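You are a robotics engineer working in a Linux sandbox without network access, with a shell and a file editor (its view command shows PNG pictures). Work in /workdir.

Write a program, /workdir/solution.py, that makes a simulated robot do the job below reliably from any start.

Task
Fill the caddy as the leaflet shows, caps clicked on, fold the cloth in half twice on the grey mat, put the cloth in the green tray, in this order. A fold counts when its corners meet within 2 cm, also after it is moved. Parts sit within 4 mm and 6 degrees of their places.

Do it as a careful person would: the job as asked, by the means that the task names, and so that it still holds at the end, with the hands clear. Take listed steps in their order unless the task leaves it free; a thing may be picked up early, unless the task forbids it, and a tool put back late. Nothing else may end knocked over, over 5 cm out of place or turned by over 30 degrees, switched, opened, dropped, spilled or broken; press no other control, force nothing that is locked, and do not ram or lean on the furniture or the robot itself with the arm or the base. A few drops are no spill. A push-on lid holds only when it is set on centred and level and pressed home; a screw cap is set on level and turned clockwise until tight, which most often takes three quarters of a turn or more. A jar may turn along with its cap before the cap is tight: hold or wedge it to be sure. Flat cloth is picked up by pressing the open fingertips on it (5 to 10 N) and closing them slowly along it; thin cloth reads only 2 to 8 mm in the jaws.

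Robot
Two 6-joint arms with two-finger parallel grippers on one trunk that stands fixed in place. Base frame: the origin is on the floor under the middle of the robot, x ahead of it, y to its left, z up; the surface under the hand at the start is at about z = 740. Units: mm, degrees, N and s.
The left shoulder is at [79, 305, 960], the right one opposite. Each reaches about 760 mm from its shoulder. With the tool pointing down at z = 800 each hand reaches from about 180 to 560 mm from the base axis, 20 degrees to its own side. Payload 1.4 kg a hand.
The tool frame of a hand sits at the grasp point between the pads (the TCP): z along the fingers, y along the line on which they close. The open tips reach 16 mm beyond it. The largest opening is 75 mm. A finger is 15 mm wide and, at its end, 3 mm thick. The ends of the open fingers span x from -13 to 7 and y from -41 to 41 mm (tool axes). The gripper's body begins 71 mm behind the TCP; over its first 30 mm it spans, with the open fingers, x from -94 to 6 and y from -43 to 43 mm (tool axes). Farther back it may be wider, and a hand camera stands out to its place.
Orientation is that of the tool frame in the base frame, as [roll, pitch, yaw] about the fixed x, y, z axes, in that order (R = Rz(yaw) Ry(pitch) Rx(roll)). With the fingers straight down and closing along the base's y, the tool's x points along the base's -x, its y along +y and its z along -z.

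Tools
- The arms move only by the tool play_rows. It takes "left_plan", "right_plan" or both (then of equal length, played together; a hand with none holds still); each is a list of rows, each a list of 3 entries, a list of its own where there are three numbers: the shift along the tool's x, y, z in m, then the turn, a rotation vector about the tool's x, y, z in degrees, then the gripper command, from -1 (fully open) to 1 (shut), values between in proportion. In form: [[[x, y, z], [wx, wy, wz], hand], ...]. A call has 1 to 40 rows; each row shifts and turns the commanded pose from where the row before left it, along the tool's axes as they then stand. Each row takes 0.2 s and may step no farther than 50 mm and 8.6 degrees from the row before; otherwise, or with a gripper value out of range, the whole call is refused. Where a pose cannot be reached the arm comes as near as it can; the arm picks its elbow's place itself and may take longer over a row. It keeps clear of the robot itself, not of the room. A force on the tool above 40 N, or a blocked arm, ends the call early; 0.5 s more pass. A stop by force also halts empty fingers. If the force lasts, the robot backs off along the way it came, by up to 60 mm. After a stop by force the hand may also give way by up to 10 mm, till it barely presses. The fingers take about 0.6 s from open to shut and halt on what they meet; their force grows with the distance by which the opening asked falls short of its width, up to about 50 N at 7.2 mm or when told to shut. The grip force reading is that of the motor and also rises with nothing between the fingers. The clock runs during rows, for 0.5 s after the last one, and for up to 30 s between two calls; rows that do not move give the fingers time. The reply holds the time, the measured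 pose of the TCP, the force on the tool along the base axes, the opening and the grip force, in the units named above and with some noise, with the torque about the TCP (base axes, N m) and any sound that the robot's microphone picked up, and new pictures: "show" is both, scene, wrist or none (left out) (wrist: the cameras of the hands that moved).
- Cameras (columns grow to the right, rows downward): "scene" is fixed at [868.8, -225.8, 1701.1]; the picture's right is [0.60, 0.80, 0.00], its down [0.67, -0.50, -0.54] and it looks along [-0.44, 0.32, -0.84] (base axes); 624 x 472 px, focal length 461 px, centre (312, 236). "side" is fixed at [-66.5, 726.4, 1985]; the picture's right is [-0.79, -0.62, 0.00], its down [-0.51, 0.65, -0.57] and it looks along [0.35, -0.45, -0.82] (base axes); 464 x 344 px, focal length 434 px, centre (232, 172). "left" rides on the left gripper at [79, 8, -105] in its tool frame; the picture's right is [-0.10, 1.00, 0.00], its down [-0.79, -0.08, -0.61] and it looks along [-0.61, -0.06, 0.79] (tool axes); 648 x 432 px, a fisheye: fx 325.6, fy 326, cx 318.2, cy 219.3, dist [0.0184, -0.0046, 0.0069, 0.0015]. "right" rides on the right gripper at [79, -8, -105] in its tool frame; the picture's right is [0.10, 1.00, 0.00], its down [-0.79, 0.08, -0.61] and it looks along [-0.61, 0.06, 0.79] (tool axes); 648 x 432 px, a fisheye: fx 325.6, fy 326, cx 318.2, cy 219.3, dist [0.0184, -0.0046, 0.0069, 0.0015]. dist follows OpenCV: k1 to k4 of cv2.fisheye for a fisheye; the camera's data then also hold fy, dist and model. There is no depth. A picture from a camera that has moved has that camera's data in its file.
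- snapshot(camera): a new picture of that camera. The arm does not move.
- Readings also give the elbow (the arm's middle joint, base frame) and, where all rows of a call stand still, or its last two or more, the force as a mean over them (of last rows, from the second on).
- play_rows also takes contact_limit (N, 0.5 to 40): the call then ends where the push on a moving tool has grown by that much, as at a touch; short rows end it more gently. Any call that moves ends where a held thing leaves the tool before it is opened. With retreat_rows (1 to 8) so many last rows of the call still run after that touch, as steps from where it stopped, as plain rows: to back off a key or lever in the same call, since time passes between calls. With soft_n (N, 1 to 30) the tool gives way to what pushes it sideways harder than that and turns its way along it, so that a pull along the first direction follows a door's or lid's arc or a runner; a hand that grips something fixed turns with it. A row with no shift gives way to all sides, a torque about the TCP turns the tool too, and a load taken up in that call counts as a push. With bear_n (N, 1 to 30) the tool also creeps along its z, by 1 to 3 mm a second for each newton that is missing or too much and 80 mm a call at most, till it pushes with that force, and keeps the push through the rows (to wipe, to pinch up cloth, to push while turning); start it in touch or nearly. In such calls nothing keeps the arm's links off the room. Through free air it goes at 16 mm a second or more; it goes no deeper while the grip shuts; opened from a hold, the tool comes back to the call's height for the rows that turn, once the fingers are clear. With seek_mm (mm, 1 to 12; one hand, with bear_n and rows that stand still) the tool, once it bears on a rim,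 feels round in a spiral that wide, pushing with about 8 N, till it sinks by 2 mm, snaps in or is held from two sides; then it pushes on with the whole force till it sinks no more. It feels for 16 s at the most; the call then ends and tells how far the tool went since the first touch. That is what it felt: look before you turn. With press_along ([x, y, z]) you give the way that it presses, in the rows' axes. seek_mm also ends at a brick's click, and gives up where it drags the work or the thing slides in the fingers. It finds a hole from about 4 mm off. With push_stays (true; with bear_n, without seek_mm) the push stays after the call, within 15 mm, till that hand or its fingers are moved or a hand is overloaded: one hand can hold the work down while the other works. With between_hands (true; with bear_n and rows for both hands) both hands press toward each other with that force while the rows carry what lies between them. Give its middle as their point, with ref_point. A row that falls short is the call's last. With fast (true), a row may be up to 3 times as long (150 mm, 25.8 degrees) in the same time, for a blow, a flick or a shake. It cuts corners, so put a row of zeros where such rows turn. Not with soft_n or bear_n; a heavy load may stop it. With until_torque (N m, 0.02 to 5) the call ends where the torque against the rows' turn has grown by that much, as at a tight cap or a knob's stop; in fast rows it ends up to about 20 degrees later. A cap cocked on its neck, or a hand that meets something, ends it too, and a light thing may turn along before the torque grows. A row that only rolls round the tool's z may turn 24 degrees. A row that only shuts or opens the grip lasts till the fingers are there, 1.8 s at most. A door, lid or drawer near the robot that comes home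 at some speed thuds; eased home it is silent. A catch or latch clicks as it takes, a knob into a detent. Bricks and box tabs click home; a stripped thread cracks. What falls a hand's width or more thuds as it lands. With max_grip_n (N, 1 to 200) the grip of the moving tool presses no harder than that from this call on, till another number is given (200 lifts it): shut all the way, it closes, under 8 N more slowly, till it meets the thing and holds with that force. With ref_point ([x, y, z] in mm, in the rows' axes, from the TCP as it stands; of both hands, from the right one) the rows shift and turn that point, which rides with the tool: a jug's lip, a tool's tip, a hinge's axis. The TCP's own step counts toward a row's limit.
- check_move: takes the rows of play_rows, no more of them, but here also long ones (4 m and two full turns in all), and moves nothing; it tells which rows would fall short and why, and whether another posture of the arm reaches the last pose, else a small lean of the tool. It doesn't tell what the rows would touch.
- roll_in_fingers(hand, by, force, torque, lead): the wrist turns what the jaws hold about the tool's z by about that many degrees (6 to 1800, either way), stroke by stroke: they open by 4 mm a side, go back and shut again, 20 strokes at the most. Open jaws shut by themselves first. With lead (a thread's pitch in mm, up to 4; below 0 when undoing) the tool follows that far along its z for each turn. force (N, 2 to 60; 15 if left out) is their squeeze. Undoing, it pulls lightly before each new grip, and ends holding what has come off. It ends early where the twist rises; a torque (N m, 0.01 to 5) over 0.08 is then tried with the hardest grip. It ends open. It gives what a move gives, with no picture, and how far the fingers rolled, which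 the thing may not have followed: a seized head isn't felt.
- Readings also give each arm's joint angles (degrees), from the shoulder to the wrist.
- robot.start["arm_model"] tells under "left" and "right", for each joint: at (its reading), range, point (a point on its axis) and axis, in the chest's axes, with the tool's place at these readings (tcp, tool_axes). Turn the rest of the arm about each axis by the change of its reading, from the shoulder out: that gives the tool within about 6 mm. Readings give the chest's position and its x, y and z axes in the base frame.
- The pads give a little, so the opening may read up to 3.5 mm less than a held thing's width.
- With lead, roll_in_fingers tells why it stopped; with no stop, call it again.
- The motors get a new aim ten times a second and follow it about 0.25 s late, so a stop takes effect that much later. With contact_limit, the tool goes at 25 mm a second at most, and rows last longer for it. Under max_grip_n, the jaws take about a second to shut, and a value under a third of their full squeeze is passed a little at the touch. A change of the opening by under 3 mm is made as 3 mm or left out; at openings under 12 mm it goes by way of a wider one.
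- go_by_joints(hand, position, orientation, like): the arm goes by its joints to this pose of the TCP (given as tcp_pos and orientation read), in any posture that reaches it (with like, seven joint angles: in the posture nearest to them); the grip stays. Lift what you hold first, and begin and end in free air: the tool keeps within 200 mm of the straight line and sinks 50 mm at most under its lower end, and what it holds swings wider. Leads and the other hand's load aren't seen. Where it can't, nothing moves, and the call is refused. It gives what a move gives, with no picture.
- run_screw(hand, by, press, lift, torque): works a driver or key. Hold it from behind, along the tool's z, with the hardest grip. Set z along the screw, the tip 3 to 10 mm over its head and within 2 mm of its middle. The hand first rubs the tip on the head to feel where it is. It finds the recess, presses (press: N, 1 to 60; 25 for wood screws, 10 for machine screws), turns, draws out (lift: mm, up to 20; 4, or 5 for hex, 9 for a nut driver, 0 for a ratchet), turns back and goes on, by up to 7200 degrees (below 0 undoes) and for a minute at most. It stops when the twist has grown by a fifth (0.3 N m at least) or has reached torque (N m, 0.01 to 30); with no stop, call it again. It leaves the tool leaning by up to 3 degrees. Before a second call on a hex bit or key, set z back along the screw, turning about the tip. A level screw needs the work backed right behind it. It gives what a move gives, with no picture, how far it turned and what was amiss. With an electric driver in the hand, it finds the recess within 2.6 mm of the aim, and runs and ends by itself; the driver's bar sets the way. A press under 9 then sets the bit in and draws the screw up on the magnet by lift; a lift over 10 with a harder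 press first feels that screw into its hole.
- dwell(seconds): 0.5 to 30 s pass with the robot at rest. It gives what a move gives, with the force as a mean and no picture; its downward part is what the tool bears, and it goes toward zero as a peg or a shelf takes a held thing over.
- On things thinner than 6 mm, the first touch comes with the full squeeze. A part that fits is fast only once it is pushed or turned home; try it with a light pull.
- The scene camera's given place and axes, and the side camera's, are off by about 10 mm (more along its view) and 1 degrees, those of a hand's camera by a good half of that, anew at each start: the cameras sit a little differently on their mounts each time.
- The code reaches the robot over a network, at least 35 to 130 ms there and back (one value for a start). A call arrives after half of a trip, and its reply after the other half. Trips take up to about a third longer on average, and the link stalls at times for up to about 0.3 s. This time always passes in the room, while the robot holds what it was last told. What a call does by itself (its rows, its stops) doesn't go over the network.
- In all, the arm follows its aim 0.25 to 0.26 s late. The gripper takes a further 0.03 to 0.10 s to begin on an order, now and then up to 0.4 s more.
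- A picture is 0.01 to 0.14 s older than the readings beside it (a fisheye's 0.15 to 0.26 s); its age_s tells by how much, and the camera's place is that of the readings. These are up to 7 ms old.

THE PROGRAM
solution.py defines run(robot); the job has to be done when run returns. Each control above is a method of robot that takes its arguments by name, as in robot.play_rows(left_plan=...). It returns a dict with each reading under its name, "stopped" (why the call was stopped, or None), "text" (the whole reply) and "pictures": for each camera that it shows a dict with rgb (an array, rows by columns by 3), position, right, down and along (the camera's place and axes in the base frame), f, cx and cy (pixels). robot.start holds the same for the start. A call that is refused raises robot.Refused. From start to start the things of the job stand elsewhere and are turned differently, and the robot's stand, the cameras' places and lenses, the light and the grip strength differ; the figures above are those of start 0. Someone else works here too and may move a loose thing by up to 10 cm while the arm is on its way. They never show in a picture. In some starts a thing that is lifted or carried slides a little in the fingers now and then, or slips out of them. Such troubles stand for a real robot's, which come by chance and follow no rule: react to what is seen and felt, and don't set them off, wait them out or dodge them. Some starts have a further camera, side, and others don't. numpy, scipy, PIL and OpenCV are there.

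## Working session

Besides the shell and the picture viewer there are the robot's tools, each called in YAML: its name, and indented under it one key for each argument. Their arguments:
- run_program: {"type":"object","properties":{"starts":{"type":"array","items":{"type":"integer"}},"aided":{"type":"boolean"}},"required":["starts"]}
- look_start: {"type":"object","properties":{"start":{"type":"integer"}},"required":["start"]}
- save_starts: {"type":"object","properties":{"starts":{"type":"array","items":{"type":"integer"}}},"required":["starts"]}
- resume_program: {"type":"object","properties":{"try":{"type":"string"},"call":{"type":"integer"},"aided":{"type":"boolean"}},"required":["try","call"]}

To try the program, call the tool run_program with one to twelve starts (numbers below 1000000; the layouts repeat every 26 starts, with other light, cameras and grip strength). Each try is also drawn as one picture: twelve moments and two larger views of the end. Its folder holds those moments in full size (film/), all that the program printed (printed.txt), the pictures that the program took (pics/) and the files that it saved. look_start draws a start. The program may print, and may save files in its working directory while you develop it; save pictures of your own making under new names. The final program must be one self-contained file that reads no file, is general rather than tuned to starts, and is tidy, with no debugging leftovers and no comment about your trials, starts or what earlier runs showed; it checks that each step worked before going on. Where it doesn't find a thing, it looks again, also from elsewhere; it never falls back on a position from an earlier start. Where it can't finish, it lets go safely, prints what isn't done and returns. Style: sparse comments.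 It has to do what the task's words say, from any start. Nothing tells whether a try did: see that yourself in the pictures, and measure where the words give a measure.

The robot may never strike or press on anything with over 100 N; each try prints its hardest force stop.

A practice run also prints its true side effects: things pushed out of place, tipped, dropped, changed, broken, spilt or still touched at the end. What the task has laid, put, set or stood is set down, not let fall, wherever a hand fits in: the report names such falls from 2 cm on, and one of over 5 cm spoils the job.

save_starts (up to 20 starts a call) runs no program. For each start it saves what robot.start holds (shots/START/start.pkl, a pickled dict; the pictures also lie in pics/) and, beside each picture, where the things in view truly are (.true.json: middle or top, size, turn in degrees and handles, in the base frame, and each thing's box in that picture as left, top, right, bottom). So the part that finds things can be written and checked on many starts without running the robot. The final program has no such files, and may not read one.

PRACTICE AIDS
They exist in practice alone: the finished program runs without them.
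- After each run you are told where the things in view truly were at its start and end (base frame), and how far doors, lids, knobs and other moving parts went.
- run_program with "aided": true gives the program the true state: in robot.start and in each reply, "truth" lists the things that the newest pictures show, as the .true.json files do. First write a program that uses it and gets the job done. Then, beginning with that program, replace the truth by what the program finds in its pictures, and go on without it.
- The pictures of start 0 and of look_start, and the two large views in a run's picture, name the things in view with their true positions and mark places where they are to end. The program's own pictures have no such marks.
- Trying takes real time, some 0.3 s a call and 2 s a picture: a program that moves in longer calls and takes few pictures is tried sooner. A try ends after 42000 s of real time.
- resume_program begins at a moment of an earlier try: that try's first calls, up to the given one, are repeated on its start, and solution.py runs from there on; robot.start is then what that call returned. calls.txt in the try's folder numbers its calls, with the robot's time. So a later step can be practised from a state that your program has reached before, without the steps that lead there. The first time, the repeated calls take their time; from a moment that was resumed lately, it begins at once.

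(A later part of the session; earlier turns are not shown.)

```bash
cd /workdir && cat src/k_caddy.py && cat src/d_view.py
```

```text
class Filler(Hands):
    """Fills the caddy: markers, then caps, then eraser and bottle."""

    def sequence(self):
        far = lambda thing: -norm((self.caddy.pose * Pose(HOLES[thing.colour])).p - SHOULDER['left'])
        return sorted(self.markers, key=far) + sorted(self.caps, key=far) + [self.eraser, self.bottle]

    @contextmanager
    def foreseen(self, things):
        """The table as it will be when these things are in their seats; their present places count as taken."""
        poses, fixtures = [thing.pose for thing in things], self.fixtures
        self.fixtures = fixtures + [solid for thing in things for solid in thing.solids()]
        for thing in things:
            thing.pose = self.seat(thing).poses()[0]
        try:
            yield
        finally:
            self.fixtures = fixtures
            for thing, pose in zip(things, poses):
                thing.pose = pose

    def taking(self, thing):
        return min([(options.cost[:, 0] + options.holds.cost).min() for options in self.takes(thing)] + [HOPELESS])

    def seating(self, thing):
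        with self.foreseen(self.markers + self.caps):
            holds = HOLDS[thing.shape]
            return min((self.leaves(self.left, thing, self.seat(thing), holds).cost.min(1) + holds.cost).min(), HOPELESS)

    def better_stands(self, home):
        """Better places for the empty caddy, close to its own, if it bars a thing or a seat; otherwise None."""
        tests = [(self.taking, thing) for thing in self.sequence() if thing.pose] + [(self.seating, self.eraser)]
        tests = [(test, thing) for test, thing in tests if test(thing) > 38]
        if not tests:
            return None
        solids, stand = self.fixtures[1:] + self.scenery([self.caddy]), self.caddy.pose
        present, better = sum(test(thing) for test, thing in tests), []
        for shift, yaw in product([0 * UP] + [30 * heading(way) for way in range(0, 360, 60)], (0, -20, 20)):
            self.caddy.pose = home.shifted(shift) * flat(0, 0, 0, yaw)
            balls = carry_balls(self.caddy.pose, CADDY.balls)
            if gap(solids, balls) > 6 and (carry_balls(self.mat.inv(), balls)[:, 1] - balls[:, 3]).min() > MAT_HALF - 15:
                cost = norm(shift) / 8 + abs(yaw) / 5 + sum(test(thing) for test, thing in tests)
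                better += [(self.caddy.pose, cost)] * bool(cost < present - 10)
        self.caddy.pose = stand
        log('stand', [thing.name for _, thing in tests], round(present), np.array([cost for _, cost in better]))  # dev
        return Seat(None, [pose for pose, _ in better], 0, np.array([cost for _, cost in better])) if better else None

    def clearing_ahead(self, thing):
        """A place for a thing that the markers, once they stand, would bar; otherwise None."""
        now, sequence = self.taking(thing), self.sequence()
        with self.foreseen(sequence[:sequence.index(thing)]):
            return self.clearings(thing, self.seat(thing)) if self.taking(thing) > max(now + 4, 18) else None

    def spot(self, thing):
        view = self.find(thing)
        if thing.shape is CAP:
            self.face_cap(thing, view)

    def lose(self, arm):
        """Notes where a thing that has left the fingers is likely to be: in its seat, or on the table below."""
        thing, pose, arm.held = arm.held, arm.tool() * arm.hold, None
        thing.pose = Pose([*pose.p[:2], TABLE + 10], pose.R)
        seat = thing.shape in RESTS and self.seat(thing)
        if seat and norm((seat.poses().p[0] - pose.p)[:2]) < 15:
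            thing.pose, thing.base = seat.poses()[0], seat.base

    def rescue(self):
        """After a step that failed: lifts the hands clear, and puts down what they still hold."""
        for arm in self.arms:
            for attempt in range(3):
                with suppress(Stuck):
                    thing = arm.held
                    if thing:
                        self.grip(arm, 0, 2)
                    if thing and arm.opening < 9:
                        self.lose(arm)
                    if arm.tool().p[2] < TABLE + 190:
                        with suppress(Stuck):
                            self.glide(arm, arm.tool().shifted(40 * UP), 10)
                    if arm.held:
                        self.put(arm, self.clearings(thing, self.seat(thing) if thing.shape in RESTS else None))
                    break

    def bring(self, thing, where):
        """Moves a thing that is in the way to the place that a function names, if it names one."""
        for attempt in range(3):
            try:
                if not (thing.pose and where()):
                    return
                log('BRING', thing.name, self.robot.n)  # dev
                self.spot(thing)
                seat = where()
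                stance = seat and self.choose(thing, self.takes(thing), seat)[1]
                if stance:
                    self.take(thing, stance)
                    self.put(stance.arm, seat)
                    self.find(thing)
                return
            except Stuck as trouble:
                log('   STUCK', trouble, self.robot.n)  # dev
                self.rescue()

    def sits(self, thing, view):
        """Tells whether a picture shows a thing in its seat; notes its pose if it has stuck at a slant."""
        seats, leaning = self.seat(thing).poses()[::6], thing.shape is ERASER
        seats = seats * flat(0, 0, 0, 180 * (thing.pose.R[:, 0] @ seats.R[0, :, 0] < 0))
        tilt, spread = lambda pose: np.degrees(norm(pose.R[:2, 2])), [2, 2, 3, 7, 7, 3] if leaning else [3] * 6
        measure = lambda seat: fit(thing.shape, seat, [view], spread, (10, 6, 3, 2), self.blockers(thing, view), about=thing.middle())
        pose, score = max(map(measure, seats), key=lambda found: found[1] + .03 * (tilt(found[0]) > 12))
        miss = (pose * Pose(thing.shape.middle)).p - (seats[0] * Pose(thing.shape.middle)).p
        self.note('seated? %s tilt %.1f' % (miss, tilt(pose)), thing, pose, score)  # dev
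        if leaning and score > .8:
            thing.pose = pose
        near = norm(miss[:2]) < 6.5 and -6 < miss[2] < 0 if thing.shape is CAP else norm(miss - 3 * leaning * UP) < 4.5
        return score > (.8 if leaning else .45) and tilt(pose) < 4.5 + 3 * leaning and near

    def seated(self, thing):
        views = []
        for _ in range(3):
            views.append(self.gaze(thing.middle(), 190., [thing], UP, unlike=views))
            self.crop(views[-1], thing.middle(), 'check')  # dev
            if not self.refit(self.caddy, views[-1], least=.4, hidden_counts=True):
                self.find(self.caddy)
            elif self.sits(thing, views[-1]):
                return True
        return False

    def place(self, thing):
        for attempt in range(9):
            log(thing.name, attempt, self.robot.n)  # dev
            try:
                if thing.clicked or thing.base and self.seated(thing):
                    return
                if any(arm.held for arm in self.arms):
                    raise Stuck('a hand is not free')
                self.spot(thing)
                goal = self.seat(thing)
                stance, seat = self.plan(thing, goal)
                log('   take', self.desc(stance), 'cost %.0f' % self.plan_cost, seat is goal)  # dev
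                self.take(thing, stance)
                self.put(stance.arm, seat)
            except Stuck as trouble:
                log('   STUCK', trouble, self.robot.n)  # dev
                thing.failures += 1 + 2 * isinstance(trouble, Lost)
                self.rescue()
                if thing.failures > 5:
                    break
        raise Stuck(f'the {thing.name} is not in its place')

    def make_room(self):
        """Sees to it that all things stay within reach while the caddy fills; twice, as one may be moved meanwhile."""
        for thing in [thing for thing in self.sequence() if not thing.pose]:
            with suppress(Stuck):
                self.find(thing)
        self.find(self.caddy)
        for home in [self.caddy.pose] * 2:
            self.bring(self.caddy, lambda: self.better_stands(home))
            for thing in self.caps + [self.eraser, self.bottle]:
                self.bring(thing, lambda: self.clearing_ahead(thing))

    def fill(self):
        self.make_room()
        for thing in self.sequence() + [self.eraser]:
            self.place(thing)
            self.mark(thing.name)  # dev
class Lens:
    """A hand's fisheye camera."""

    def __init__(self, picture):
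        self.K = np.array([picture['f'], picture['fy'], picture['cx'], picture['cy']], float)
        self.dist = np.r_[np.array(picture['dist'], float)[::-1], 1.]
        self.size = picture['rgb'].shape[:2]
        self.cast, self.level = np.ones(3, np.float32), 170.

    def pixels(self, X):
        r = np.maximum(np.hypot(X[..., 0], X[..., 1]), 1e-9)
        angle = np.minimum(np.arctan2(r, X[..., 2]), 1.6)
        return self.K[2:] + self.K[:2] * X[..., :2] * (angle * np.polyval(self.dist, angle ** 2) / r)[..., None]

    def rays(self, uv):
        xy = (uv - self.K[2:]) / self.K[:2]
        angle = bent = np.maximum(norm(xy), 1e-9)
        for _ in range(6):
            angle = bent / np.polyval(self.dist, angle ** 2)
        return np.concatenate([xy * (np.sin(angle) / bent)[..., None], np.cos(angle)[..., None]], -1)


def sample(image, uv):
    flat_ = uv.reshape(-1, 2).astype(np.float32)
    padded = np.r_[flat_, np.zeros((-len(flat_) % 512 + 512, 2), np.float32)].reshape(-1, 512, 2)
    values = cv2.remap(image, padded, None, cv2.INTER_LINEAR)
    return values.reshape((-1,) + image.shape[2:])[:len(flat_)].reshape(uv.shape[:-1] + image.shape[2:])


class View:
    """A picture from a hand's camera, with the arm's state when it was taken."""

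    def __init__(self, arm, rgb):
        self.arm, self.lens, self.rgb = arm, arm.lens, rgb
        self.q, self.opening = arm.q.copy(), arm.opening
        self.update()

    def update(self):
        self.tool = self.arm.tool(self.q)
        self.pose = self.tool * self.arm.mount

    def pixels(self, points):
        return self.lens.pixels((points - self.pose.p) @ self.pose.R)

    def ground(self, uv, z):
        ray = self.lens.rays(np.asarray(uv, float)) @ self.pose.R.T
        return self.pose.p + ray * ((z - self.pose.p[2]) / np.minimum(ray[..., 2:], -1e-3))

    @cached_property
    def clear(self):
        """The pixels that the hand leaves free."""
        covered = np.zeros(self.lens.size, np.uint8)
        body = np.concatenate([along([[x, -60, -68], [x, 60, -68]], 10) for x in (10, -94)])
        for part in [finger_points(self.opening, sign, 4) for sign in (-1, 1)] + [body]:
            uv = self.lens.pixels(self.arm.mount.inv().carry(part))
            cv2.fillConvexPoly(covered, cv2.convexHull(np.round(uv).astype(np.int32)), 1)
        v, u = np.indices(covered.shape)
        covered[(np.hypot(u - self.lens.K[2], v - self.lens.K[3]) > 350) | (v > 395)] = 1
        return 1 - cv2.dilate(covered, np.ones((9, 9), np.uint8), borderValue=1)

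    def sees(self, points):
        return sample(self.clear, self.pixels(points)) > 0

    def white(self):
        """The colour of the brightest part of the table in view."""
        grid = np.stack(np.meshgrid(np.arange(0, self.lens.size[1], 4), np.arange(0, self.lens.size[0], 4)), -1)
        spots = self.ground(grid, TABLE)
        values = self.rgb[::4, ::4][(self.clear[::4, ::4] > 0) & (norm(spots - self.pose.p) < 900)].astype(np.float32)
        if len(values) < 100:
            return self.lens.level * self.lens.cast
        level = (values / self.lens.cast).min(1)
        return np.median(values[level >= np.percentile(level, 85)], 0)

    @cached_property
    def colour(self):
        """The picture scaled so that the table is about 1, 1, 1."""
        level = max((self.white() / self.lens.cast).max(), .65 * self.lens.level)
        return (self.rgb / (self.lens.cast * level)).astype(np.float32)

    @cached_property
    def dullness(self):
        """Low on all that is dark or coloured."""
        return cv2.GaussianBlur(self.colour ** 1.5, (0, 0), .6).min(2)

    @cached_property
    def pallor(self):
        """Low on yellow alone."""
        red, green, blue = cv2.split(cv2.GaussianBlur(self.colour, (0, 0), .9))
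        return 1 - .9 * (np.minimum(red, green) - blue) / (red + .5)

    def edges(self, outline, reach, contrast='dullness'):
        """Looks for each point of an outline (point, tangent, way to the brighter side) across the edge."""
        points = outline[:, 0]
        uv = self.pixels(points)
        tangent = unit(self.pixels(points + .1 * outline[:, 1]) - uv)
        normal = tangent[:, ::-1] * [1, -1]
        normal *= np.sign(np.sum(normal * (self.pixels(points + .1 * outline[:, 2]) - uv), 1))[:, None]
        steps = np.arange(-reach - 1.5, reach + 1.6, .5)
        lines = uv[:, None] + steps[:, None] * normal[:, None]
        profile = sum(sample(getattr(self, contrast), lines + k * tangent[:, None]) for k in (-1, 0, 1)) / 3
        free = sample(self.clear, lines)
        slope = (profile[:, 4:] - profile[:, :-4]) * free[:, 4:] * free[:, :-4]
        rows = np.arange(len(uv))
        peaks = (slope[:, 1:-1] >= slope[:, 2:]) & (slope[:, 1:-1] > slope[:, :-2])
        best = 1 + (peaks * slope[:, 1:-1] / (1 + (steps[3:-3] / reach) ** 2)).argmax(1)
        before, top, after = (slope[rows, best + k] for k in (-1, 0, 1))
        offset = steps[best + 2] + .5 * np.clip((after - before) / np.maximum(4 * top - 2 * before - 2 * after, 1e-6), -.5, .5)
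        return uv + offset[:, None] * normal, normal, top * peaks[rows, best - 1] / (profile[rows, best + 4] + .3)


def rim(corners, step, bright=1.):
    """Outline of a level, anticlockwise polygon; brighter outside, or inside."""
    corners = np.asarray(corners, float)
    parts = []
    for a, b in zip(corners, np.roll(corners, -1, 0)):
        n = max(int(norm(b - a) / step), 1)
        points = a + (b - a) * ((np.arange(n) + .5) / n)[:, None]
        parts.append(np.stack(np.broadcast_arrays(points, unit(b - a), bright * np.cross(unit(b - a), UP)), 1))
    return np.concatenate(parts)


def rectangle(x0, x1, y0, y1, z):
    return np.array([[x0, y0, z], [x1, y0, z], [x1, y1, z], [x0, y1, z]], float)


def circle(x, y, z, radius, n=24):
    return [x, y, z] + radius * rot(2, np.arange(n) * 360 / n)[..., 0]


def placed(outline, pose):
    return outline @ pose.R.T + np.array([pose.p, [0, 0, 0], [0, 0, 0]])


class Map:
    """A grid over the table, for pictures as from straight above."""

    def __init__(self, x0, x1, y0, y1, step):
        self.step, self.corner = step, np.array([x0, y0], float)
        self.xy = np.stack(np.meshgrid(np.arange(x0, x1, step), np.arange(y0, y1, step), indexing='ij'), -1).astype(float)

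    def spots(self, z):
        return np.dstack([self.xy, np.full(self.xy.shape[:2], z)])

    def layers(self, views, z):
        """Each view's colours at that height; NaN where it sees nothing."""
        layers = []
        for view in views:
            uv = view.pixels(self.spots(z))
            layers.append(np.where(sample(view.clear, uv)[..., None] > 0, sample(view.colour, uv), np.nan))
        return np.array(layers)

    def search(self, terms, yaws):
        """Best place and yaw of a pattern: terms pair an evidence map with a weight function of x and y."""
        best = np.full(self.xy.shape[:2], -np.inf, np.float32), np.zeros(self.xy.shape[:2])
        for yaw in yaws:
            score = 0
            for evidence, radius, weight in terms:
                ticks = np.arange(-int(radius / self.step), int(radius / self.step) + 1) * self.step
                x, y = np.moveaxis(np.stack(np.meshgrid(ticks, ticks, indexing='ij'), -1) @ rot(2, yaw)[:2, :2], -1, 0)
                score = score + cv2.filter2D(np.float32(evidence), -1, np.float32(weight(x, y)), borderType=cv2.BORDER_CONSTANT)
            best[1][score > best[0]] = yaw
            np.maximum(best[0], score, out=best[0])
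        return best

    def peaks(self, scores, yaws, count, apart):
        scores, found = scores.copy(), []
        for _ in range(count):
            i = np.unravel_index(scores.argmax(), scores.shape)
            found.append((float(scores[i]), *self.xy[i], yaws[i]))
            scores[norm(self.xy - self.xy[i]) < apart] = -np.inf
        return found


def share(region):
    return region / max(region.sum(), 1)


def consensus(values, quantile=.5, least=1):
    """A quantile over the views that see each spot; 0 where too few do."""
    count = np.sum(~np.isnan(values), 0)
    index = np.maximum(count - 1, 0) * quantile
    ordered = np.sort(values, 0)
    middle = sum(np.take_along_axis(ordered, f(index).astype(int)[None], 0)[0] for f in (np.floor, np.ceil)) / 2
    return np.where(count >= least, middle, 0)
```

```bash
cd /workdir && cat off.py && cat var.sh && ls dev | head -80 && cat t143.py && cat build.py
```

```text
from lib import *
import pickle,glob,sys,time
from mont import mont
import camlib
np.set_printoptions(precision=2,suppress=True,linewidth=170)
def load(f):
    f=open(f,'rb');L=[]
    while True:
        try:L.append(pickle.load(f))
        except EOFError:return L
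def start_of(d):
    st=load(d+'/log.pkl')[0][3]
    for p in st['pictures'].values(): p['rgb']=cv2.imdecode(p['png'],1)
    return st
def survey(d,side,sel=slice(None)):
    arm=Arm(side,start_of(d));V=[]
    for s,q,o,rgb in pickle.load(open(d+'/survey.pkl','rb'))[0]:
        if s==side: arm.q,arm.opening=q,o;V.append(View(arm,rgb))
    return arm,V[sel]
def cal(s,side='left'): return pickle.load(open(f'tmp/cal_{s}_{side}.pkl','rb'))
def to_world(mat,T):
    m=T['grey mat']['top'];return mat*flat(m[0],m[1],MAT).inv()
def bench(run,tag='cal',cls=None):
    f=sorted(glob.glob(f'/workdir/runs/{run}/ck_*_{tag}_*.pkl'),key=lambda f:int(f.split('ck_')[1].split('_')[0]))[-1]
    cls=cls or globals().get('Job') or Survey
    b=cls.__new__(cls);b.__dict__.update(undump(f));return modern(b) if int(run[:3])<165 else b
def ortho(views,x0,x1,y0,y1,step,z=742):
    g=Map(x0,x1,y0,y1,step);L=g.layers(views,z)
    im=np.stack([consensus(L[...,k]) for k in (2,1,0)],-1)
    return np.ascontiguousarray(np.uint8(np.clip(im[::-1,::-1]*220,0,255))),lambda p:(int((y1-p[1])/step),int((x1-p[0])/step))
def replay(run,b,call):
    """puts the bench in its state at a look of a run; returns the view"""
    d=f'/workdir/runs/{run}';L=[(n,r) for n,name,kw,r in load(d+'/log.pkl') if name!='start' and r['pictures']]
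    side=[c for n,r in L if n==call for c in r['pictures']][0];k=[n for n,r in L if side in r['pictures']].index(call)
    f=sorted(glob.glob(f'{d}/pics/*_{side}.png'),key=lambda f:int(f.split('/')[-1].split('_')[0]));f=f[len(f)-sum(side in r['pictures'] for n,r in L)+k]
    arm=getattr(b,side);arm.read(dict(L)[call])
    if glob.glob(d+'/states.pkl'):
        n,_,A,T,b.true_cloth=[s for s in load(d+'/states.pkl') if s[0]==call][0];by={t.name:t for t in b.things}
        for a,(q,o,held,hold) in zip(b.arms,A): a.q,a.opening,a.held,a.hold=q,o,by.get(held),hold and Pose(*hold)
        for name,(p,R,base) in T.items(): by[name].pose,by[name].base=Pose(p,R),by.get(base)
    return View(arm,cv2.imread(f)[...,::-1].copy())
def modern(b):
    """turns a bench calibrated with the old rigid model into the new one"""
    for a in b.arms:
        s,w=drift(a.offsets);f=SHOULDER[a.side];a.base=a.base*(Pose(f+s,turn(np.degrees(w)))*Pose(-f)).inv()
    return b
#!/bin/bash
# var.sh FROM 'variants' builds...
echo "$1" > tmp/from; echo "$2" > tmp/variants; rm -rf tmp/lock; mkdir tmp/lock; shift 2; python3 build.py "$@"
ax.py
cd1.py
cd2.py
cdbg.py
cgo.py
cl.py
cl1.py
cl10.py
cl11.py
cl12.py
cl13.py
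cl14.py
cl2.py
cl3.py
cl4.py
cl5.py
cl6.py
cl7.py
cl8.py
cl9.py
cm.py
ctl1.py
dbg.py
f2.py
fallback134.txt
fallback179.txt
fl.py
full.py
go.py
le.py
ls.py
np.py
old10_cloth.txt
old11_cloth.txt
old12_cloth.txt
old12_pinch.txt
old13_c_arm.txt
old13_f_things.txt
old13_i_plan.txt
old13_j_hands.txt
old13_k_caddy.txt
old13_l_pinch.txt
old13_m_cloth.txt
old14_f_things.txt
old14_g_motion.txt
old14_i_plan.txt
old14_j_hands.txt
old14_l_pinch.txt
old14_m_cloth.txt
old15_g_motion.txt
old15_l_pinch.txt
old15_m_cloth.txt
old16_l_pinch.txt
old16_m_cloth.txt
old17_l_pinch.txt
old17_m_cloth.txt
old18_l_pinch.txt
old18_m_cloth.txt
old19_l_pinch.txt
old19_m_cloth.txt
old20_a_kin.txt
old20_b_shapes.txt
old20_c_arm.txt
old20_d_view.txt
old20_e_calib.txt
old20_f_things.txt
old20_g_motion.txt
old20_h_survey.txt
old20_i_plan.txt
old20_j_hands.txt
old20_k_caddy.txt
old20_l_pinch.txt
old20_m_cloth.txt
old20_n_run.txt
old21_d_view.txt
old21_f_things.txt
old21_i_plan.txt
old21_j_hands.txt
old21_k_caddy.txt
old21_l_pinch.txt
import sys,glob,re
n=0
for r in sys.argv[1:]:
  for d in sorted(glob.glob(f'runs/{r}_start*')):
    try: T=re.sub(r' +',' ',open(d+'/out.txt',errors='ignore').read())
    except: continue
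    m=re.search(r'^bottle 0.*?(^checkpoint \d+ bottle|CLEARED|\Z)',T,re.S|re.M)
    if not m: continue
    n+=1;s=''
    for l in m[0].split('\n'):
        l=l.strip();w=l.split(' ')
        if w[0]=='gripped':s+=' G%s'%w[3][:2]
        if w[0]=='take':s+=' t'+w[3]
        if w[0]=='swing':v=re.findall(r'-?[\d.]+',l.split('tilt')[0]);s+=' sw(%s:%.0f)'%(v[0][:3],float(v[2]))
        if w[0]=='hold':s+=' '+w[1][:3].replace('0.','.')
        if w[0]=='dip':s+='d'
        if w[0]=='lowered':s+='L'
        if w[0]=='STUCK':s+=' STUCK'
    if 'sw' in s or 'STUCK' in s or s.count('d')>3: print(d[5:].replace('_start','.'),s[:260])
print(n)
import sys,glob
parts=[open(f).read().strip('\n') for f in sorted(glob.glob('/workdir/src/[a-z]_*.py'))]
def inline(text):
    import re
    while True:
        m=re.search(r"\bK\('\w+', ",text)
        if not m: return text
        depth,k=1,m.end()
        while depth: depth+={'(':1,')':-1}.get(text[k],0); k+=1
        text=text[:m.start()]+text[m.end():k-1]+text[k:]
def join(parts): return '\n\n\n'.join(parts)+'\n'
open('/workdir/lib.py','w').write(join(parts+[open('/workdir/dev/rec.py').read()]))
if len(sys.argv)>1 and sys.argv[1]=='final': open('/workdir/solution.py','w').write(inline(''.join(l for l in join(parts).splitlines(True) if not l.rstrip().endswith('# dev'))))
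elif len(sys.argv)>1: open('/workdir/solution.py','w').write(join(parts+[open('/workdir/dev/'+f+'.py').read() for f in ['rec']+sys.argv[1:]]))
```

```bash
cd /workdir && cat dev/rec.py dev/dbg.py dev/full.py; ls runs/179_start117 | head -30; ls runs/178_start1014 | head -20; du -sh runs; df -h . | tail -1
```

```text
import pickle, time, os, traceback, glob, io
np.set_printoptions(precision=1, suppress=True, linewidth=200)
class Rec:
    def __init__(self, robot, n0=0):
        self._r = robot; self.n = n0; self.start = robot.start; self.Refused = robot.Refused
        self._f = open('log.pkl', 'wb'); self._t = open('text.txt', 'w'); self.truth = {}; self.last = robot.start
        self._save('start', {}, robot.start)
    def _save(self, name, kw, r):
        r2 = dict(r)
        r2['pictures'] = {k: {**{a: b for a, b in v.items() if a != 'rgb'}, 'png': cv2.imencode('.png', v['rgb'])[1]} for k, v in r.get('pictures', {}).items()} if name == 'start' else list(r.get('pictures', {}))
        pickle.dump((self.n, name, kw, r2), self._f); self._f.flush()
        for t in r.get('truth') or []:
            o = self.truth.get(t['name']); self.truth[t['name']] = t; c = lambda t: np.array(t.get('centre') or t.get('top') or [0, 0, 0], float)
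            if o and norm(c(t) - c(o)) > 7 and abs(c(t)[2] - c(o)[2]) < 2 and t['name'] != 'cloth' and c(t)[2] < 812: log('   JUMP', self.n, t['name'], c(o), c(t))
        extra = [l for l in r.get('text', '').split('\n') if l and not l.startswith(('left_', 'right_', 'chest', 'clock', 'left joints', 'right joints'))]
        print(self.n, name, {k: (len(v) if k.endswith('plan') else v) for k, v in kw.items()}, r.get('clock'), r.get('stopped'), extra, file=self._t, flush=True)
    def __getattr__(self, name):
        f = getattr(self._r, name)
        def g(**kw):
            self.n += 1
            r = f(**kw); self._save(name, kw, r)
            if 'clock' in r and name != 'check_move': self.last = r
            return r
        return g
_out = []
def log(*a):
    if not _out: _out.append(open('out.txt', 'w'))
    print(*a, file=_out[0], flush=True)
Solid.pad = 0.
def _png(b): return cv2.imdecode(b, 1)
def _blank(c): return c.__new__(c)
class _P(pickle.Pickler):
    def __init__(s, f):
        super().__init__(f); s.names = {id(v): k for k, v in globals().items() if isinstance(v, (type, Shape)) and k[0] != '_' or k in ('_png', '_blank')}
    def persistent_id(s, o):
        if isinstance(o, Rec): return 'robot'
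        if isinstance(o, View) : o.__dict__.pop('colour', None); o.__dict__.pop('dullness', None); o.__dict__.pop('clear', None)
        return s.names.get(id(o))
def dump(o, path):
    with open(path, 'wb') as f: _P(f).dump(o)
def undump(path, robot=None):
    class U(pickle.Unpickler):
        def persistent_load(s, k): return robot if k == 'robot' else globals()[k]
    return U(open(path, 'rb')).load()
def checkpoint(bench, tag=''):
    r = bench.robot
    dump(bench.__dict__, 'ck_%d_%s_%s.pkl' % (r.n, tag, r.last.get('clock'))); log('checkpoint', r.n, tag)
def restore(cls, robot):
    st = robot.start; best = None
    for f in sorted(glob.glob('/workdir/runs/' + open('/workdir/tmp/from').read().strip() + '*/ck_*.pkl')):
        if abs(float(f[:-4].split('_')[-1]) - st['clock']) > 15: continue
        d = undump(f, robot)
        miss = sum(np.abs(a.q - joints_of(st, a.side)).max() for a in d['arms']) + abs(float(f[:-4].split('_')[-1]) - st['clock']) - 9 * (os.path.exists('/workdir/tmp/from') and '/' + open('/workdir/tmp/from').read().strip() in f)
        if best is None or miss <= best[0]: best = miss, f, d
    b = cls.__new__(cls); b.__dict__.update(best[2]); robot.n = int(os.path.basename(best[1]).split('_')[1]); log('restored', best[1], best[0])
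    return b
TRUE_NAME = {'caddy': 'marker caddy', 'eraser': 'board eraser', 'bottle': 'board spray bottle'}
TRUE_MID = {id(CADDY): 23, id(ERASER): 15.5, id(BOTTLE): 58, id(MARKER): 64, id(CAP): 20, id(TRAY): 4}
def _true(self, thing):
    T = self.robot.truth; t = T.get(TRUE_NAME.get(thing.name, thing.name.replace(' cap', ' marker cap'))); m = T.get('grey mat')
    if t is None or m is None: return None
    return (self.mat * flat(m['top'][0], m['top'][1], MAT).inv()).carry(np.array([t.get('centre') or t['top']], float))[0], t
def _note(self, tag, thing, pose, score=0):
    t = _true(self, thing); c = (pose * Pose(TRUE_MID[id(thing.shape)] * UP)).p
    log('   ', tag, thing.name, '%.2f' % score, 'moved', c - (thing.pose * Pose(TRUE_MID[id(thing.shape)] * UP)).p, *(('err', c - t[0], 'tilt', t[1].get('tilt')) if t else ()))
def _crop(self, view, spot, tag):
    cv2.imwrite('c_%03d_%s.jpg' % (self.robot.n, tag), view.rgb[..., ::-1])
def _desc(self, st):
    q = st.arm.joints(st.tool); return '%s tilt %.0f q5 %.0f q6 %.0f' % (st.arm.side, np.degrees(np.arccos(-st.tool.R[2, 2])), q[4], q[5])
def _shot(self, tag, cam='scene'):
    r = self.robot.snapshot(camera=cam); cv2.imwrite('s_%03d_%s.png' % (self.robot.n, tag), r['pictures'][cam]['rgb'][..., ::-1])
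Motion.note, Motion.crop, Motion.desc, Motion.shot, Motion.true = _note, _crop, _desc, _shot, _true
Motion.mark = lambda self, tag: checkpoint(self, tag.replace(' ', '-'))
_look, _states = Motion.look, []
def _logged_look(self, arm):
    v = _look(self, arm)
    if not _states: _states.append(open('states.pkl', 'wb'))
    pickle.dump((self.robot.n, arm.side, [(a.q, a.opening, a.held and a.held.name, a.hold and (a.hold.p, a.hold.R)) for a in self.arms],
                 {t.name: (t.pose.p, t.pose.R, t.base and t.base.name) for t in self.things if t.pose}, self.robot.truth.get('cloth')), _states[0]); _states[0].flush()
    return v
Motion.look = _logged_look
Lens.level = 170.
def run(robot):
    robot = Rec(robot); t0 = time.time()
    try:
        pick_variant()
        b = restore(Job, robot) if robot.start['clock'] > 1 else Job(robot); stage = getattr(b, 'step', 0)
        for k, name in enumerate(K('steps', ['survey', 'fill', 'fold_once', 'fold_again', 'stow'])):
            if k < stage: continue
            getattr(b, name)(); b.clear_off(); b.shot(name); b.step = k + 1
            if k > 1: b.tell(name.upper())
            checkpoint(b, name.replace('_', '-'))
    except Stuck as e: log('STUCK', e, *[f.name for f in traceback.extract_tb(e.__traceback__)][1:]); print('STUCK', e); b.give_up()
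    except Exception: print(traceback.format_exc()[-300:]); log(traceback.format_exc())
    print('calls', robot.n, 'real %.0f' % (time.time() - t0))
calls.txt
film
film.png
pics
printed.txt
solution.py
c_086_pre.jpg
c_095_base.jpg
c_097_put.jpg
c_102_put.jpg
c_107_put.jpg
c_110_put.jpg
c_117_seated.jpg
c_122_check.jpg
c_127_pre.jpg
c_134_base.jpg
c_136_put.jpg
c_147_seated.jpg
c_152_check.jpg
c_157_pre.jpg
c_165_base.jpg
c_167_put.jpg
c_170_put.jpg
c_176_seated.jpg
c_181_check.jpg
c_186_pre.jpg
54G	runs
/dev/vda        252G   58G   24G  72% /
```

```bash
cd /workdir && cat src/g_motion.py src/h_survey.py src/n_run.py; cat dev/cdbg.py | head -60
```

```text
PARK = {'left': np.array([10., -28., 98., 85., 0., 0.]), 'right': np.array([-25., -28., 98., 85., 0., 0.])}
EFFORT = np.array([1.5, 1.5, 1., .7, .7, .4])
ROBOT = [box(-100, 170, -430, 430, 785, 860), rod(860, 1800, 50)] + [rod(-100, 40, 62).at(Pose(p)) for p in SHOULDER.values()]


def jaw(width):
    return float(np.clip(1 - 2 * width / OPEN, -1, 1))


def resample(values, times):
    return np.stack([np.interp(times, np.arange(len(values)), column) for column in np.transpose(values)], -1)


class Motion:
    """Moves the arms among the obstacles."""

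    def __init__(self, robot):
        self.robot = robot
        self.left, self.right = self.arms = [Arm(side, robot.start) for side in ('left', 'right')]
        self.fixtures, self.things = [], []
        self.chance = np.random.default_rng(1)
        self.snaps = 0

    def other(self, arm):
        return self.right if arm is self.left else self.left

    def scenery(self, skip=()):
        return [solid for thing in self.things if thing not in skip and all(thing is not arm.held for arm in self.arms)
                for solid in thing.solids()]

    def obstacles(self, arm, skip=()):
        return self.fixtures + [solid.at(arm.base) for solid in ROBOT] + self.scenery(skip)

    def play(self, orders, grips=None, **options):
        """Sends each arm its motor orders, cut into rows that the robot accepts."""
        if not all(np.isfinite(o).all() for o in orders.values()):
            raise Stuck('a pose is out of reach')
        orders = {arm: np.clip(o, Q_LOW + .3, Q_HIGH - .3) for arm, o in orders.items()}
        sizes = [np.maximum(norm(shift) / 42, norm(swing) / 7.5) for shift, swing in (arm.steps(o) for arm, o in orders.items())]
        times = np.concatenate([k + np.arange(1, n + 1) / n for k, n in enumerate(np.max(sizes, 0).astype(int) + 1)])
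        rows = {arm: resample(np.c_[np.r_[[arm.order], o], np.r_[arm.grip, [arm.grip] * len(o) if grips is None else grips]], times)
                for arm, o in orders.items()}
        for part in np.array_split(np.arange(len(times)), (len(times) + 39) // 40):
            plans = {arm.side + '_plan': arm.rows(r[part, :6], r[part, 6]) for arm, r in rows.items()}
            try:
                reply = self.robot.play_rows(**plans, **options)
            except self.robot.Refused as refusal:
                raise Stuck(str(refusal))
            self.snaps += any(line.startswith('heard') and ('snap' in line or 'click' in line) for line in reply['text'].splitlines())
            for arm, r in rows.items():
                arm.order, arm.grip = r[part[-1], :6], r[part[-1], 6]
                arm.read(reply)
            if reply['stopped'] or 'fell short' in reply['text'] or 'out of reach' in reply['text']:
                for arm in rows:
                    arm.order = arm.q.copy()
                raise (Slipped if 'held thing' in reply['text'] else Halted)(reply['stopped'] or 'a pose was out of reach')
        return reply

    def follow(self, paths, free=True):
        """Takes the arms along paths of joint angles; in free air, what they miss corrects the next orders."""
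        self.play({arm: arm.orders(path) for arm, path in paths.items()})
        for arm, path in paths.items():
            if free and arm.force[2] < 6:
                arm.order = arm.order + .4 * np.clip(arm.q - path[-1], -1.5, 1.5)

    def glide(self, arm, goal, step=20., free=True):
        path = arm.line(goal, step)
        if arm.slack(path).min() < -1:
            raise Stuck('a straight move is out of reach')
        self.follow({arm: path}, free)

    def nudge(self, arm, shift, point=(0., 0., 0.), rows=1, free=True):
        """Shifts a point of the tool a little, by the three strong joints, which move more finely than the wrist."""
        change = np.linalg.solve(arm.levers(point)[:, :3], shift)
        moved = np.r_[np.abs(change) > .025, [False] * 3]
        path = arm.q + np.outer(np.arange(1, rows + 1) / rows, np.r_[change, 0, 0, 0] * moved)
        self.play({arm: np.where(moved, arm.orders(path), arm.order)})
        if free and arm.force[2] < 6:
            arm.order = arm.order + .5 * moved * np.clip(arm.q - path[-1], -1, 1)

    def settle(self, arm, target, point=(0., 0., 0.), within=.7, tries=4):
        for _ in range(tries):
            miss = target - (arm.tool() * Pose(point)).p
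            if norm(miss * [1, 1, .5]) < within:
                break
            self.nudge(arm, miss, point, int(norm(miss) / 10) + 1)

    def grip(self, arm, width, rows=4, **options):
        for _ in range(3):
            with suppress(Halted):
                return self.play({arm: [arm.order] * rows}, [jaw(width)] * rows, **options)
        raise Stuck('the fingers do not move')

    def bearing_on(self, arm, force, point):
        """Motor orders with which a point of the tool pushes with a force on what it touches."""
        give = np.degrees(force @ arm.levers(point)) / STIFFNESS
        arm.lead = np.sign(give)
        return arm.q + give + STICTION * np.tanh(give / .3)

    def look(self, arm):
        reply = self.play({arm: [arm.order]}, show='wrist')
        return View(arm, reply['pictures'][arm.side]['rgb'])

    def route(self, arm, goal, margin=25.):
        """Joint angles to pass on a free way to the goal."""
        solids, load = self.obstacles(arm) + self.other(arm).solids(), arm.load()
        ends = np.array([arm.q, goal])
        tools = arm.tool(ends)
        near = gap(solids, arm.balls(ends, arm.opening, load), margin)
        if near[1] < -8:
            raise Stuck('something is in the way of the arm')

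        def clear(q):
            way = norm(arm.tool(q).p[:, None] - tools.p)
            need = np.minimum((near + .2 * way).min(1), margin) - 2
            return (gap(solids, arm.balls(q, arm.opening, load), margin) >= need) & (arm.slack(q) >= min(0, arm.slack(ends).min()))

        nodes = [ends - [0, lift, 0, 0, 0, 0] for lift in (5, 10, 17, 25, 35)]
        nodes += [arm.joints(tools.shifted(way * d)) for d in (30, 70, 130) for way in (UP, -tools.R[..., 2], UP - tools.R[..., 2])]
        nodes += [np.c_[ends[:, 0], [PARK[arm.side][1:]] * 2]]
        nodes += [ends - [0, 12, 0, 0, 0, 0] + self.chance.normal(0, 12, (2, 6)) / EFFORT for _ in range(20)]
        nodes = np.concatenate(nodes)
        nodes = nodes[arm.slack(nodes) > 0]
        nodes = np.r_[ends, nodes[clear(nodes)]]
        cost, passed = norm((nodes[:, None] - nodes) * EFFORT) + 4, set()
        while True:
            length, before = sparse.csgraph.dijkstra(cost, False, 1, True)
            if np.isinf(length[0]):
                raise Stuck('there is no free way for the arm')
            way = [0]
            while way[-1] != 1:
                way.append(before[way[-1]])
            for a, b in zip(way, way[1:]):
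                if (a, b) not in passed and not clear(np.linspace(nodes[a], nodes[b], int(cost[a, b] / 1.5) + 2)).all():
                    cost[a, b] = cost[b, a] = 0
                    break
                passed.add((a, b))
            else:
                return nodes[way[1:]]

    def travel(self, arm, goal):
        if np.abs(goal - arm.q).max() > 1:
            self.follow({arm: arm.sweep(self.route(arm, goal))})

    def park(self, arm):
        self.travel(arm, PARK[arm.side])
def spot_cloth(picture):
    """Rough place of the cloth in a picture of a fixed camera."""
    red, green, blue = np.moveaxis(picture['rgb'] / np.percentile(picture['rgb'].min(2) + 1., 95), -1, 0)
    count, _, stats, centres = cv2.connectedComponentsWithStats(np.uint8((blue > 1.5 * red) & (blue > 1.1 * green) & (blue > .33)))
    if count < 2 or stats[1:, 4].max() < (picture['f'] / 15) ** 2:
        return None
    u, v = (centres[1 + stats[1:, 4].argmax()] - [picture['cx'], picture['cy']]) / picture['f']
    ray = np.array(picture['along']) + u * np.array(picture['right']) + v * np.array(picture['down'])
    return picture['position'] + ray * (MAT - picture['position'][2]) / ray[2]


class Survey(Motion):
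    """Calibrates the arms and keeps track of what is on the table."""

    def outlooks(self, arm, centre, count, scatter=140.):
        """Joint angles, unlike one another, at which the hand's camera looks down on a part of the table."""
        draw = lambda low, high: self.chance.uniform(low, high, 8000)
        tools = Pose(np.c_[draw(260, 620), centre[1] + draw(-260, 260), draw(925, 1060)], aim(draw(-70, 70), draw(-20, 45), draw(-25, 25)))
        q, eye, ray = arm.joints(tools), (tools * arm.mount).p, tools.R @ unit([-.45, 0, .9])
        miss = norm((eye + ray * ((TABLE - eye[:, 2:]) / ray[:, 2:]) - centre)[:, :2])
        good = np.nonzero((arm.slack(q) > 6) & (ray[:, 2] < -.4) & (q[:, 1] > -25))[0]
        good = good[np.argsort(miss[good])][:600]
        good = good[gap(self.obstacles(arm) + self.other(arm).solids(), arm.balls(q[good], OPEN, arm.load())) > 25]
        q = q[good[:max(np.sum(miss[good] < scatter), 3 * count)]]
        picked = [0]
        while len(picked) < min(count, len(q)):
            picked.append(int(norm((q[:, None] - q[picked]) * [1.5, 1, 1, 1, 1.5, .7]).min(1).argmax()))
        return list(q[picked]) if len(q) else []

    def tour(self, arm, centre, count, scatter=140.):
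        self.park(self.other(arm))
        stops, views = self.outlooks(arm, centre, count, scatter), []
        while stops:
            self.travel(arm, stops.pop(int(np.argmin([norm(q - arm.q) for q in stops]))))
            views.append(self.look(arm))
        return views

    def calibrate(self):
        self.fixtures = [box(170, 2000, -2000, 2000, 0, 875)]
        self.park(self.right)
        self.park(self.left)
        cameras = [name for name in ('scene', 'side') if name in self.robot.start['pictures']]
        spots = (spot_cloth(self.robot.snapshot(camera=name)['pictures'][name]) for name in cameras * 2)
        middle = next((spot for spot in spots if spot is not None), None)
        if middle is None:
            raise Stuck('the cloth was not found')
        self.fixtures += [box(765, 2000, -2000, 2000, 0, 2000), box(-2000, 2000, middle[1] + 710, 2000, 0, 2000)]
        self.mat, self.views, self.landmarks = None, {}, []
        for arm, side in ((self.left, 230), (self.right, -120)):
            for attempt in range(3):
                self.views[arm] = self.tour(arm, middle + [40, side, 0], 18 + 4 * attempt, 160)
                calibration = Calibration(arm, self.views[arm])
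                try:
                    self.mat = calibration.solve(self.mat)
                    break
                except Stuck:
                    calibration.undo()
            else:
                raise Stuck(f'the {arm.side} camera could not be calibrated')
            self.landmarks += list(calibration.landmarks())

    def on_mat(self, x, y, z=0.):
        return self.mat.carry(np.array([[x, y, z]], float))[0]

    def locate(self, thing, views, quorum=.6):
        """Searches the views for a thing, and again in case most of them have it hidden; tells whether it was found."""
        x, y, _ = self.mat.p
        grid = Map(x - 300, x + 400, y - 560, y + 60, 4) if thing.shape is TRAY else Map(x - 290, x + 310, y - 150, y + 590, 2)
        contents = [other for other in self.things if thing in (other.base, other.base and other.base.base)]
        best, others = (None, .55), self.scenery([thing] + contents)
        for guess in guesses(thing, views, grid, [marker.colour for marker in self.markers if marker.base], quorum):
            middle = (guess * Pose(thing.shape.middle)).p
            near = sorted((view for view in views if view.sees(middle[None])[0]), key=lambda view: norm(view.pose.p - middle))
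            riders = [solid.at(guess * thing.pose.inv()) for other in contents for solid in other.solids()]
            found = fit(thing.shape, guess, near[:6], [10, 10, 3, 1, 1, 10], others=others + riders, about=middle)
            if found[1] > best[1] and gap(others, carry_balls(found[0], thing.shape.balls)) > -6:
                best = found
        if best[0]:
            self.shift(thing, best[0])
            thing.base = None
        return best[0] is not None or quorum > .5 and self.locate(thing, views, .15)

    def shift(self, thing, pose):
        """Moves a thing, with all that sits in it."""
        for other in self.things:
            if other.base is thing:
                self.shift(other, pose * thing.pose.inv() * other.pose)
        thing.pose = pose

    def furnish(self):
        self.mat = self.mat * flat(0, 0, 0, -90 * round(bearing(self.mat.R[:, 0]) / 90))
        self.caddy, self.tray = Thing('caddy', CADDY), Thing('tray', TRAY, 'green')
        self.bottle, self.eraser = Thing('bottle', BOTTLE, 'orange'), Thing('eraser', ERASER, 'yellow')
        self.markers = [Thing(ink + ' marker', MARKER, ink) for ink in INKS]
        self.caps = [Thing(ink + ' cap', CAP, ink) for ink in INKS]
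        self.things = [self.tray, self.caddy, self.bottle, self.eraser] + self.markers + self.caps
        points = np.array(self.landmarks)
        points = points[(points[:, 2] > TABLE + 20) & (self.mat.inv().carry(points)[:, 0] > MAT_HALF)]
        self.fixtures = [box(-2000, 2000, -2000, 2000, 0, TABLE), box(-2000, 2000, 760, 2000, -800, 1300).at(self.mat)] + boards(points, self.chance)
        self.locate(self.tray, self.views.pop(self.right))
        views = self.views.pop(self.left)
        for thing in self.things[1:]:
            self.locate(thing, views)
        for marker in self.markers:
            if marker.pose:
                level = flat(*marker.pose.p[:2], TABLE, bearing(marker.pose.R[:, 2]))
                self.fixtures += [box(start, end, -24, 24, 0, 10).at(level) for start, end in RACK_BARS]
class Job(Folder):
    def survey(self):
        self.calibrate()
        self.furnish()

    def clear_off(self):
        for arm in self.arms:
            with suppress(Stuck):
                self.park(arm)
        self.park(self.left)

    def give_up(self):
        """Sets down whatever the hands hold, and takes them away."""
        self.rescue()
        arms = [arm for arm in self.arms if not arm.held and HELD < arm.opening < 9]
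        with suppress(Stuck):
            if arms:
                self.carry({arm: [arm.tool().shifted((MAT + 35 - self.tip(arm)[2]) * UP)] for arm in arms})
        for arm in arms:
            with suppress(Stuck):
                self.grip(arm, 40)
                self.rise(arm)
        with suppress(Stuck):
            self.clear_off()


def run(robot):
    job = Job(robot)
    steps = {'finding the things': job.survey, 'filling the caddy': job.fill, 'the first fold': job.fold_once,
             'the second fold': job.fold_again, 'putting the cloth into the tray': job.stow}
    for k, step in enumerate(steps.values()):
        try:
            step()
            job.clear_off()
        except Stuck as trouble:
            job.give_up()
            print(f'Stopped, as {trouble}. Not done: ' + ', '.join(list(steps)[k:]))
            return
    print('Done')
def _corners(self):
    T = self.robot.truth
    if 'cloth' not in T or 'grey mat' not in T: return None
    m = T['grey mat']['top']; C = (self.mat * flat(m[0], m[1], MAT).inv()).carry(np.array(T['cloth']['own_corners'], float))
    if not hasattr(self, 'c0'): self.c0 = int(np.argmax(C[:, 1] - C[:, 0]))
    return np.roll(C, -self.c0, 0)[::-1 if hasattr(self, 'flipped') else 1]
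def _tell(self, tag, seen=None, view=None):
    C = _corners(self); s = ''
    if view is not None: cv2.imwrite('v_%03d_%s.jpg' % (self.robot.n, tag.replace(' ', '-')), view.rgb[..., ::-1])
    if C is None: return log(tag, self.robot.n, seen)
    f = lambda c: '%4.0f,%4.0f,%3.0f|' % tuple(c @ getattr(self, 'turned', np.eye(3))); t = self.robot.truth['cloth']
    if seen is not None: s = 'err ' + ' '.join('%.1f,%.1f' % tuple((p - C[norm(C - p).argmin()])[:2]) for p in np.atleast_2d(seen))
    elif view is not None and tag[:3] in ('nea', 'far', 'end'): s = 'UNSEEN'
    two = norm(C[0] - C[1]) < 150
    log('%-12s %3d c3 %s' % (tag, self.robot.n, f(self.mat.inv().carry(C[3:])[0])), f(C[0] - C[2 if two else 3]), *((f(C[1] - C[2]), f(C[3] - C[2]), 'SPREAD %.0f xy %.0f' % (max(norm(p - q) for p, q in combinations(C, 2)), max(norm((p - q)[:2]) for p, q in combinations(C, 2)))) if two else (f(C[1] - C[2]), '%.0f %.0f' % (norm(C[0] - C[1]), norm(C[2] - C[3])))),
        'top %.0f' % (t['top_z'] - MAT), '%.1f %.1f' % (self.left.opening, self.right.opening), s)
def _fingers(self, arm, way):
    T = arm.tool(); f = T.carry(fingertip(T.R) + np.array([[0, 1, 0], [0, -1, 0]]) * arm.opening / 2); f = f[np.argsort(f @ way)]
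    if arm.opening > 15:
        self._f0 = f; C = _corners(self)
        if C is not None: log('     pin', *[(np.array([way, np.cross(UP, way)]) @ (f[1] - c)).round() for c in C if norm(c - f[0]) < 50][:2])
    else: log('     pinch', arm.side, 'tilt %.0f z %.1f %.1f -> %.1f inner slid %.1f opening %.1f' % (np.degrees(np.arccos(-T.R[2, 2])), *(self._f0[:, 2] - MAT), f[0, 2] - MAT, (f[1] - self._f0[1]) @ way, arm.opening))
Motion.tell, Motion.fingers, Motion.corners = _tell, _fingers, _corners
_K = {}
def K(name, default): return _K.get(name, default)
def pick_variant():
    V = eval(open('/workdir/tmp/variants').read()); k = 0
    if isinstance(V, dict): V = [v for S, v in V.items() if int(os.getcwd().split('start')[-1].split('_')[0]) in S] or [{}]
    while True:
        try: os.mkdir('/workdir/tmp/lock/%d' % k + isinstance(V, tuple) * os.getcwd().split('start')[-1].split('_')[0].rjust(6, '_')); break
        except FileExistsError: k += 1
    _K.update(V[k % len(V)]); log('VARIANT', _K)

def _say(self, tag, arm, corner, way):
    C = _corners(self)
    if C is None: return
    F = np.array([way, np.cross(UP, way), UP]); C = (C[[2, 1, 0, 3] if norm(C[0] - C[1]) < 150 else [3, 0]] - corner) @ F.T
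    T = arm.tool(); f = T.carry(fingertip(T.R) + np.array([[0, 1, 0], [0, -1, 0]]) * arm.opening / 2); f = (f[np.argsort(f @ way)] - corner) @ F.T
    log('.%-6s' % tag, '%.0f %.0f %.1f %.1f #' % (*f[0], f[1, 2]), '|'.join('%.0f %.0f %.0f' % tuple(c) for c in C), arm.opening)
Motion.say = _say
def _trial(b):
    arm = b.right; corner, edges = b.stack; depth = K('depth', 42); way = -unit(sum(edges)); b.shot('x'); C = b.corners(); corner = level(C[2])
    say = lambda tag: (cv2.imwrite('v_%03d_%s.jpg' % (b.robot.n, tag), b.look(arm).rgb[..., ::-1]), b.say(tag, arm, corner, way))
    out = 5 - min((C - corner) @ way); arm.facing = -1
    tool = b.astride(arm, corner, way, -1, depth, 4, out)
    b.hover(arm, tool, depth + out); say('before'); b.scoop(arm, tool, way, 4)
    b.carry({arm: [arm.tool().shifted(22 * UP + 5 * way), b.holding(arm, level(arm.grasp + 15 * way, MAT + 50), way)]}, 12); say('up')
    if b.corners()[:, 2].min() < MAT + 25: raise Stuck('missed')
    spot = level(arm.grasp + 280 * way)
    b.carry({arm: [b.holding(arm, spot - back * way + up * UP, way) for back, up in [(245, 125), (190, 230), (170, 200), (130, 160), (80, 105), (35, 45), (15, 22)]]}, 12)
    b.unroll({arm: (spot, way)}, depth, 4, 3); corner = spot; say('free')
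Folder.trial = _trial
def _rear(self, tag, hinges, picture=False):
    for arm, (spot, way) in hinges.items():
        if picture: cv2.imwrite('v_%03d_%s-%s.jpg' % (self.robot.n, tag, arm.side), self.look(arm).rgb[..., ::-1])
        C = _corners(self)
        if C is None: return
        lo, hi = (2, 3) if len(hinges) == 1 else (3, 0) if arm is self.left else (2, 1)
        F = np.array([way, np.cross(UP, way), UP]); f = arm.tool().carry(TIP + np.array([[0, 1, 0], [0, -1, 0]]) * arm.opening / 2); f = f[np.argmin(f @ way)]
        a, c = F @ (f - level(C[lo])), F @ (C[hi] - level(C[lo]))
```

```bash
cd /workdir && cat > t144.py <<'E'
from off import *
import os
out=[]
for d in sorted(glob.glob('runs/1[5-7]*_start*')):
    if not os.path.exists(d+'/states.pkl'): continue
    try: S=load(d+'/states.pkl')
    except Exception as e: continue
    k=[(s[0],s[1]) for s in S if any(a[2]=='bottle' for a in s[2])]
    if k: out.append((d[5:],len(k)))
print(len(out),sum(k for _,k in out)); print(' '.join('%s:%d'%(a.replace('_start','.'),k) for a,k in out))
L=load('runs/178_start1014/log.pkl')
n=0
for c,name,kw,r in L:
    for t in r.get('truth') or []:
        if 'bottle' in t['name'] and t.get('tilt',0)>5 and n<3: print(c,t);n+=1
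E
python3 t144.py
```

```text
114 735
150.0:4 150.12:18 150.18:5 150.2:6 150.24:4 150.4:3 151.0:3 151.1:12 151.18:3 151.20:5 151.24:4 151.4:8 151.5:4 152.12:5 152.13:5 152.2:3 152.24:4 152.30:8 152.38:5 152.4:4 153.0:7 153.1:4 153.18:7 153.20:4 153.24:4 153.4:5 153.6:4 154.32:6 154.35:47 154.41:9 154.43:5 154.44:6 154.45:4 154.46:4 154.47:7 154.50:6 154.51:11 155.10:4 155.12:6 155.13:3 155.18:4 155.4:5 156.0:5 156.12:4 156.13:4 156.18:4 156.30:5 156.4:3 156.44:4 156.56:4 156.70:4 157.12:6 157.13:4 157.44:5 158.52:4 158.53:4 158.54:4 158.56:4 158.58:6 158.62:4 158.63:4 158.70:4 163.52:4 163.53:3 163.54:4 163.58:4 163.65:4 163.72:40 164.1025:4 164.49:4 164.51:4 164.59:5 164.64:4 164.66:40 164.68:23 164.69:4 164.71:6 164.76:4 165.1025:6 165.27:4 165.38:5 165.44:4 165.48:4 165.49:4 165.51:6 165.59:3 165.66:4 165.73:5 165.76:4 165.77:3 166.79:4 166.80:4 166.82:5 166.83:4 166.84:3 166.85:4 166.86:4 166.87:30 166.89:4 171.1000:4 171.1001:6 171.1006:7 171.1007:7 171.1008:4 178.1011:4 178.1012:5 178.1013:4 178.1014:30 178.1015:5 178.1016:3 178.1017:3 178.1018:4 178.1019:4 178.1020:13
545 {'name': 'board spray bottle', 'centre': [507.0, 342.0, 953.0], 'size': [38.0, 38.0, 116.0], 'yaw': -128.0, 'tilt': 69, 'foot_top_z': [912.0, 994.0]}
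546 {'name': 'board spray bottle', 'centre': [594.0, 247.0, 886.0], 'size': [38.0, 38.0, 116.0], 'yaw': 158.0, 'tilt': 24, 'foot_top_z': [825.0, 948.0]}
547 {'name': 'board spray bottle', 'centre': [594.0, 247.0, 886.0], 'size': [38.0, 38.0, 116.0], 'yaw': 158.0, 'tilt': 24, 'foot_top_z': [825.0, 948.0]}
```

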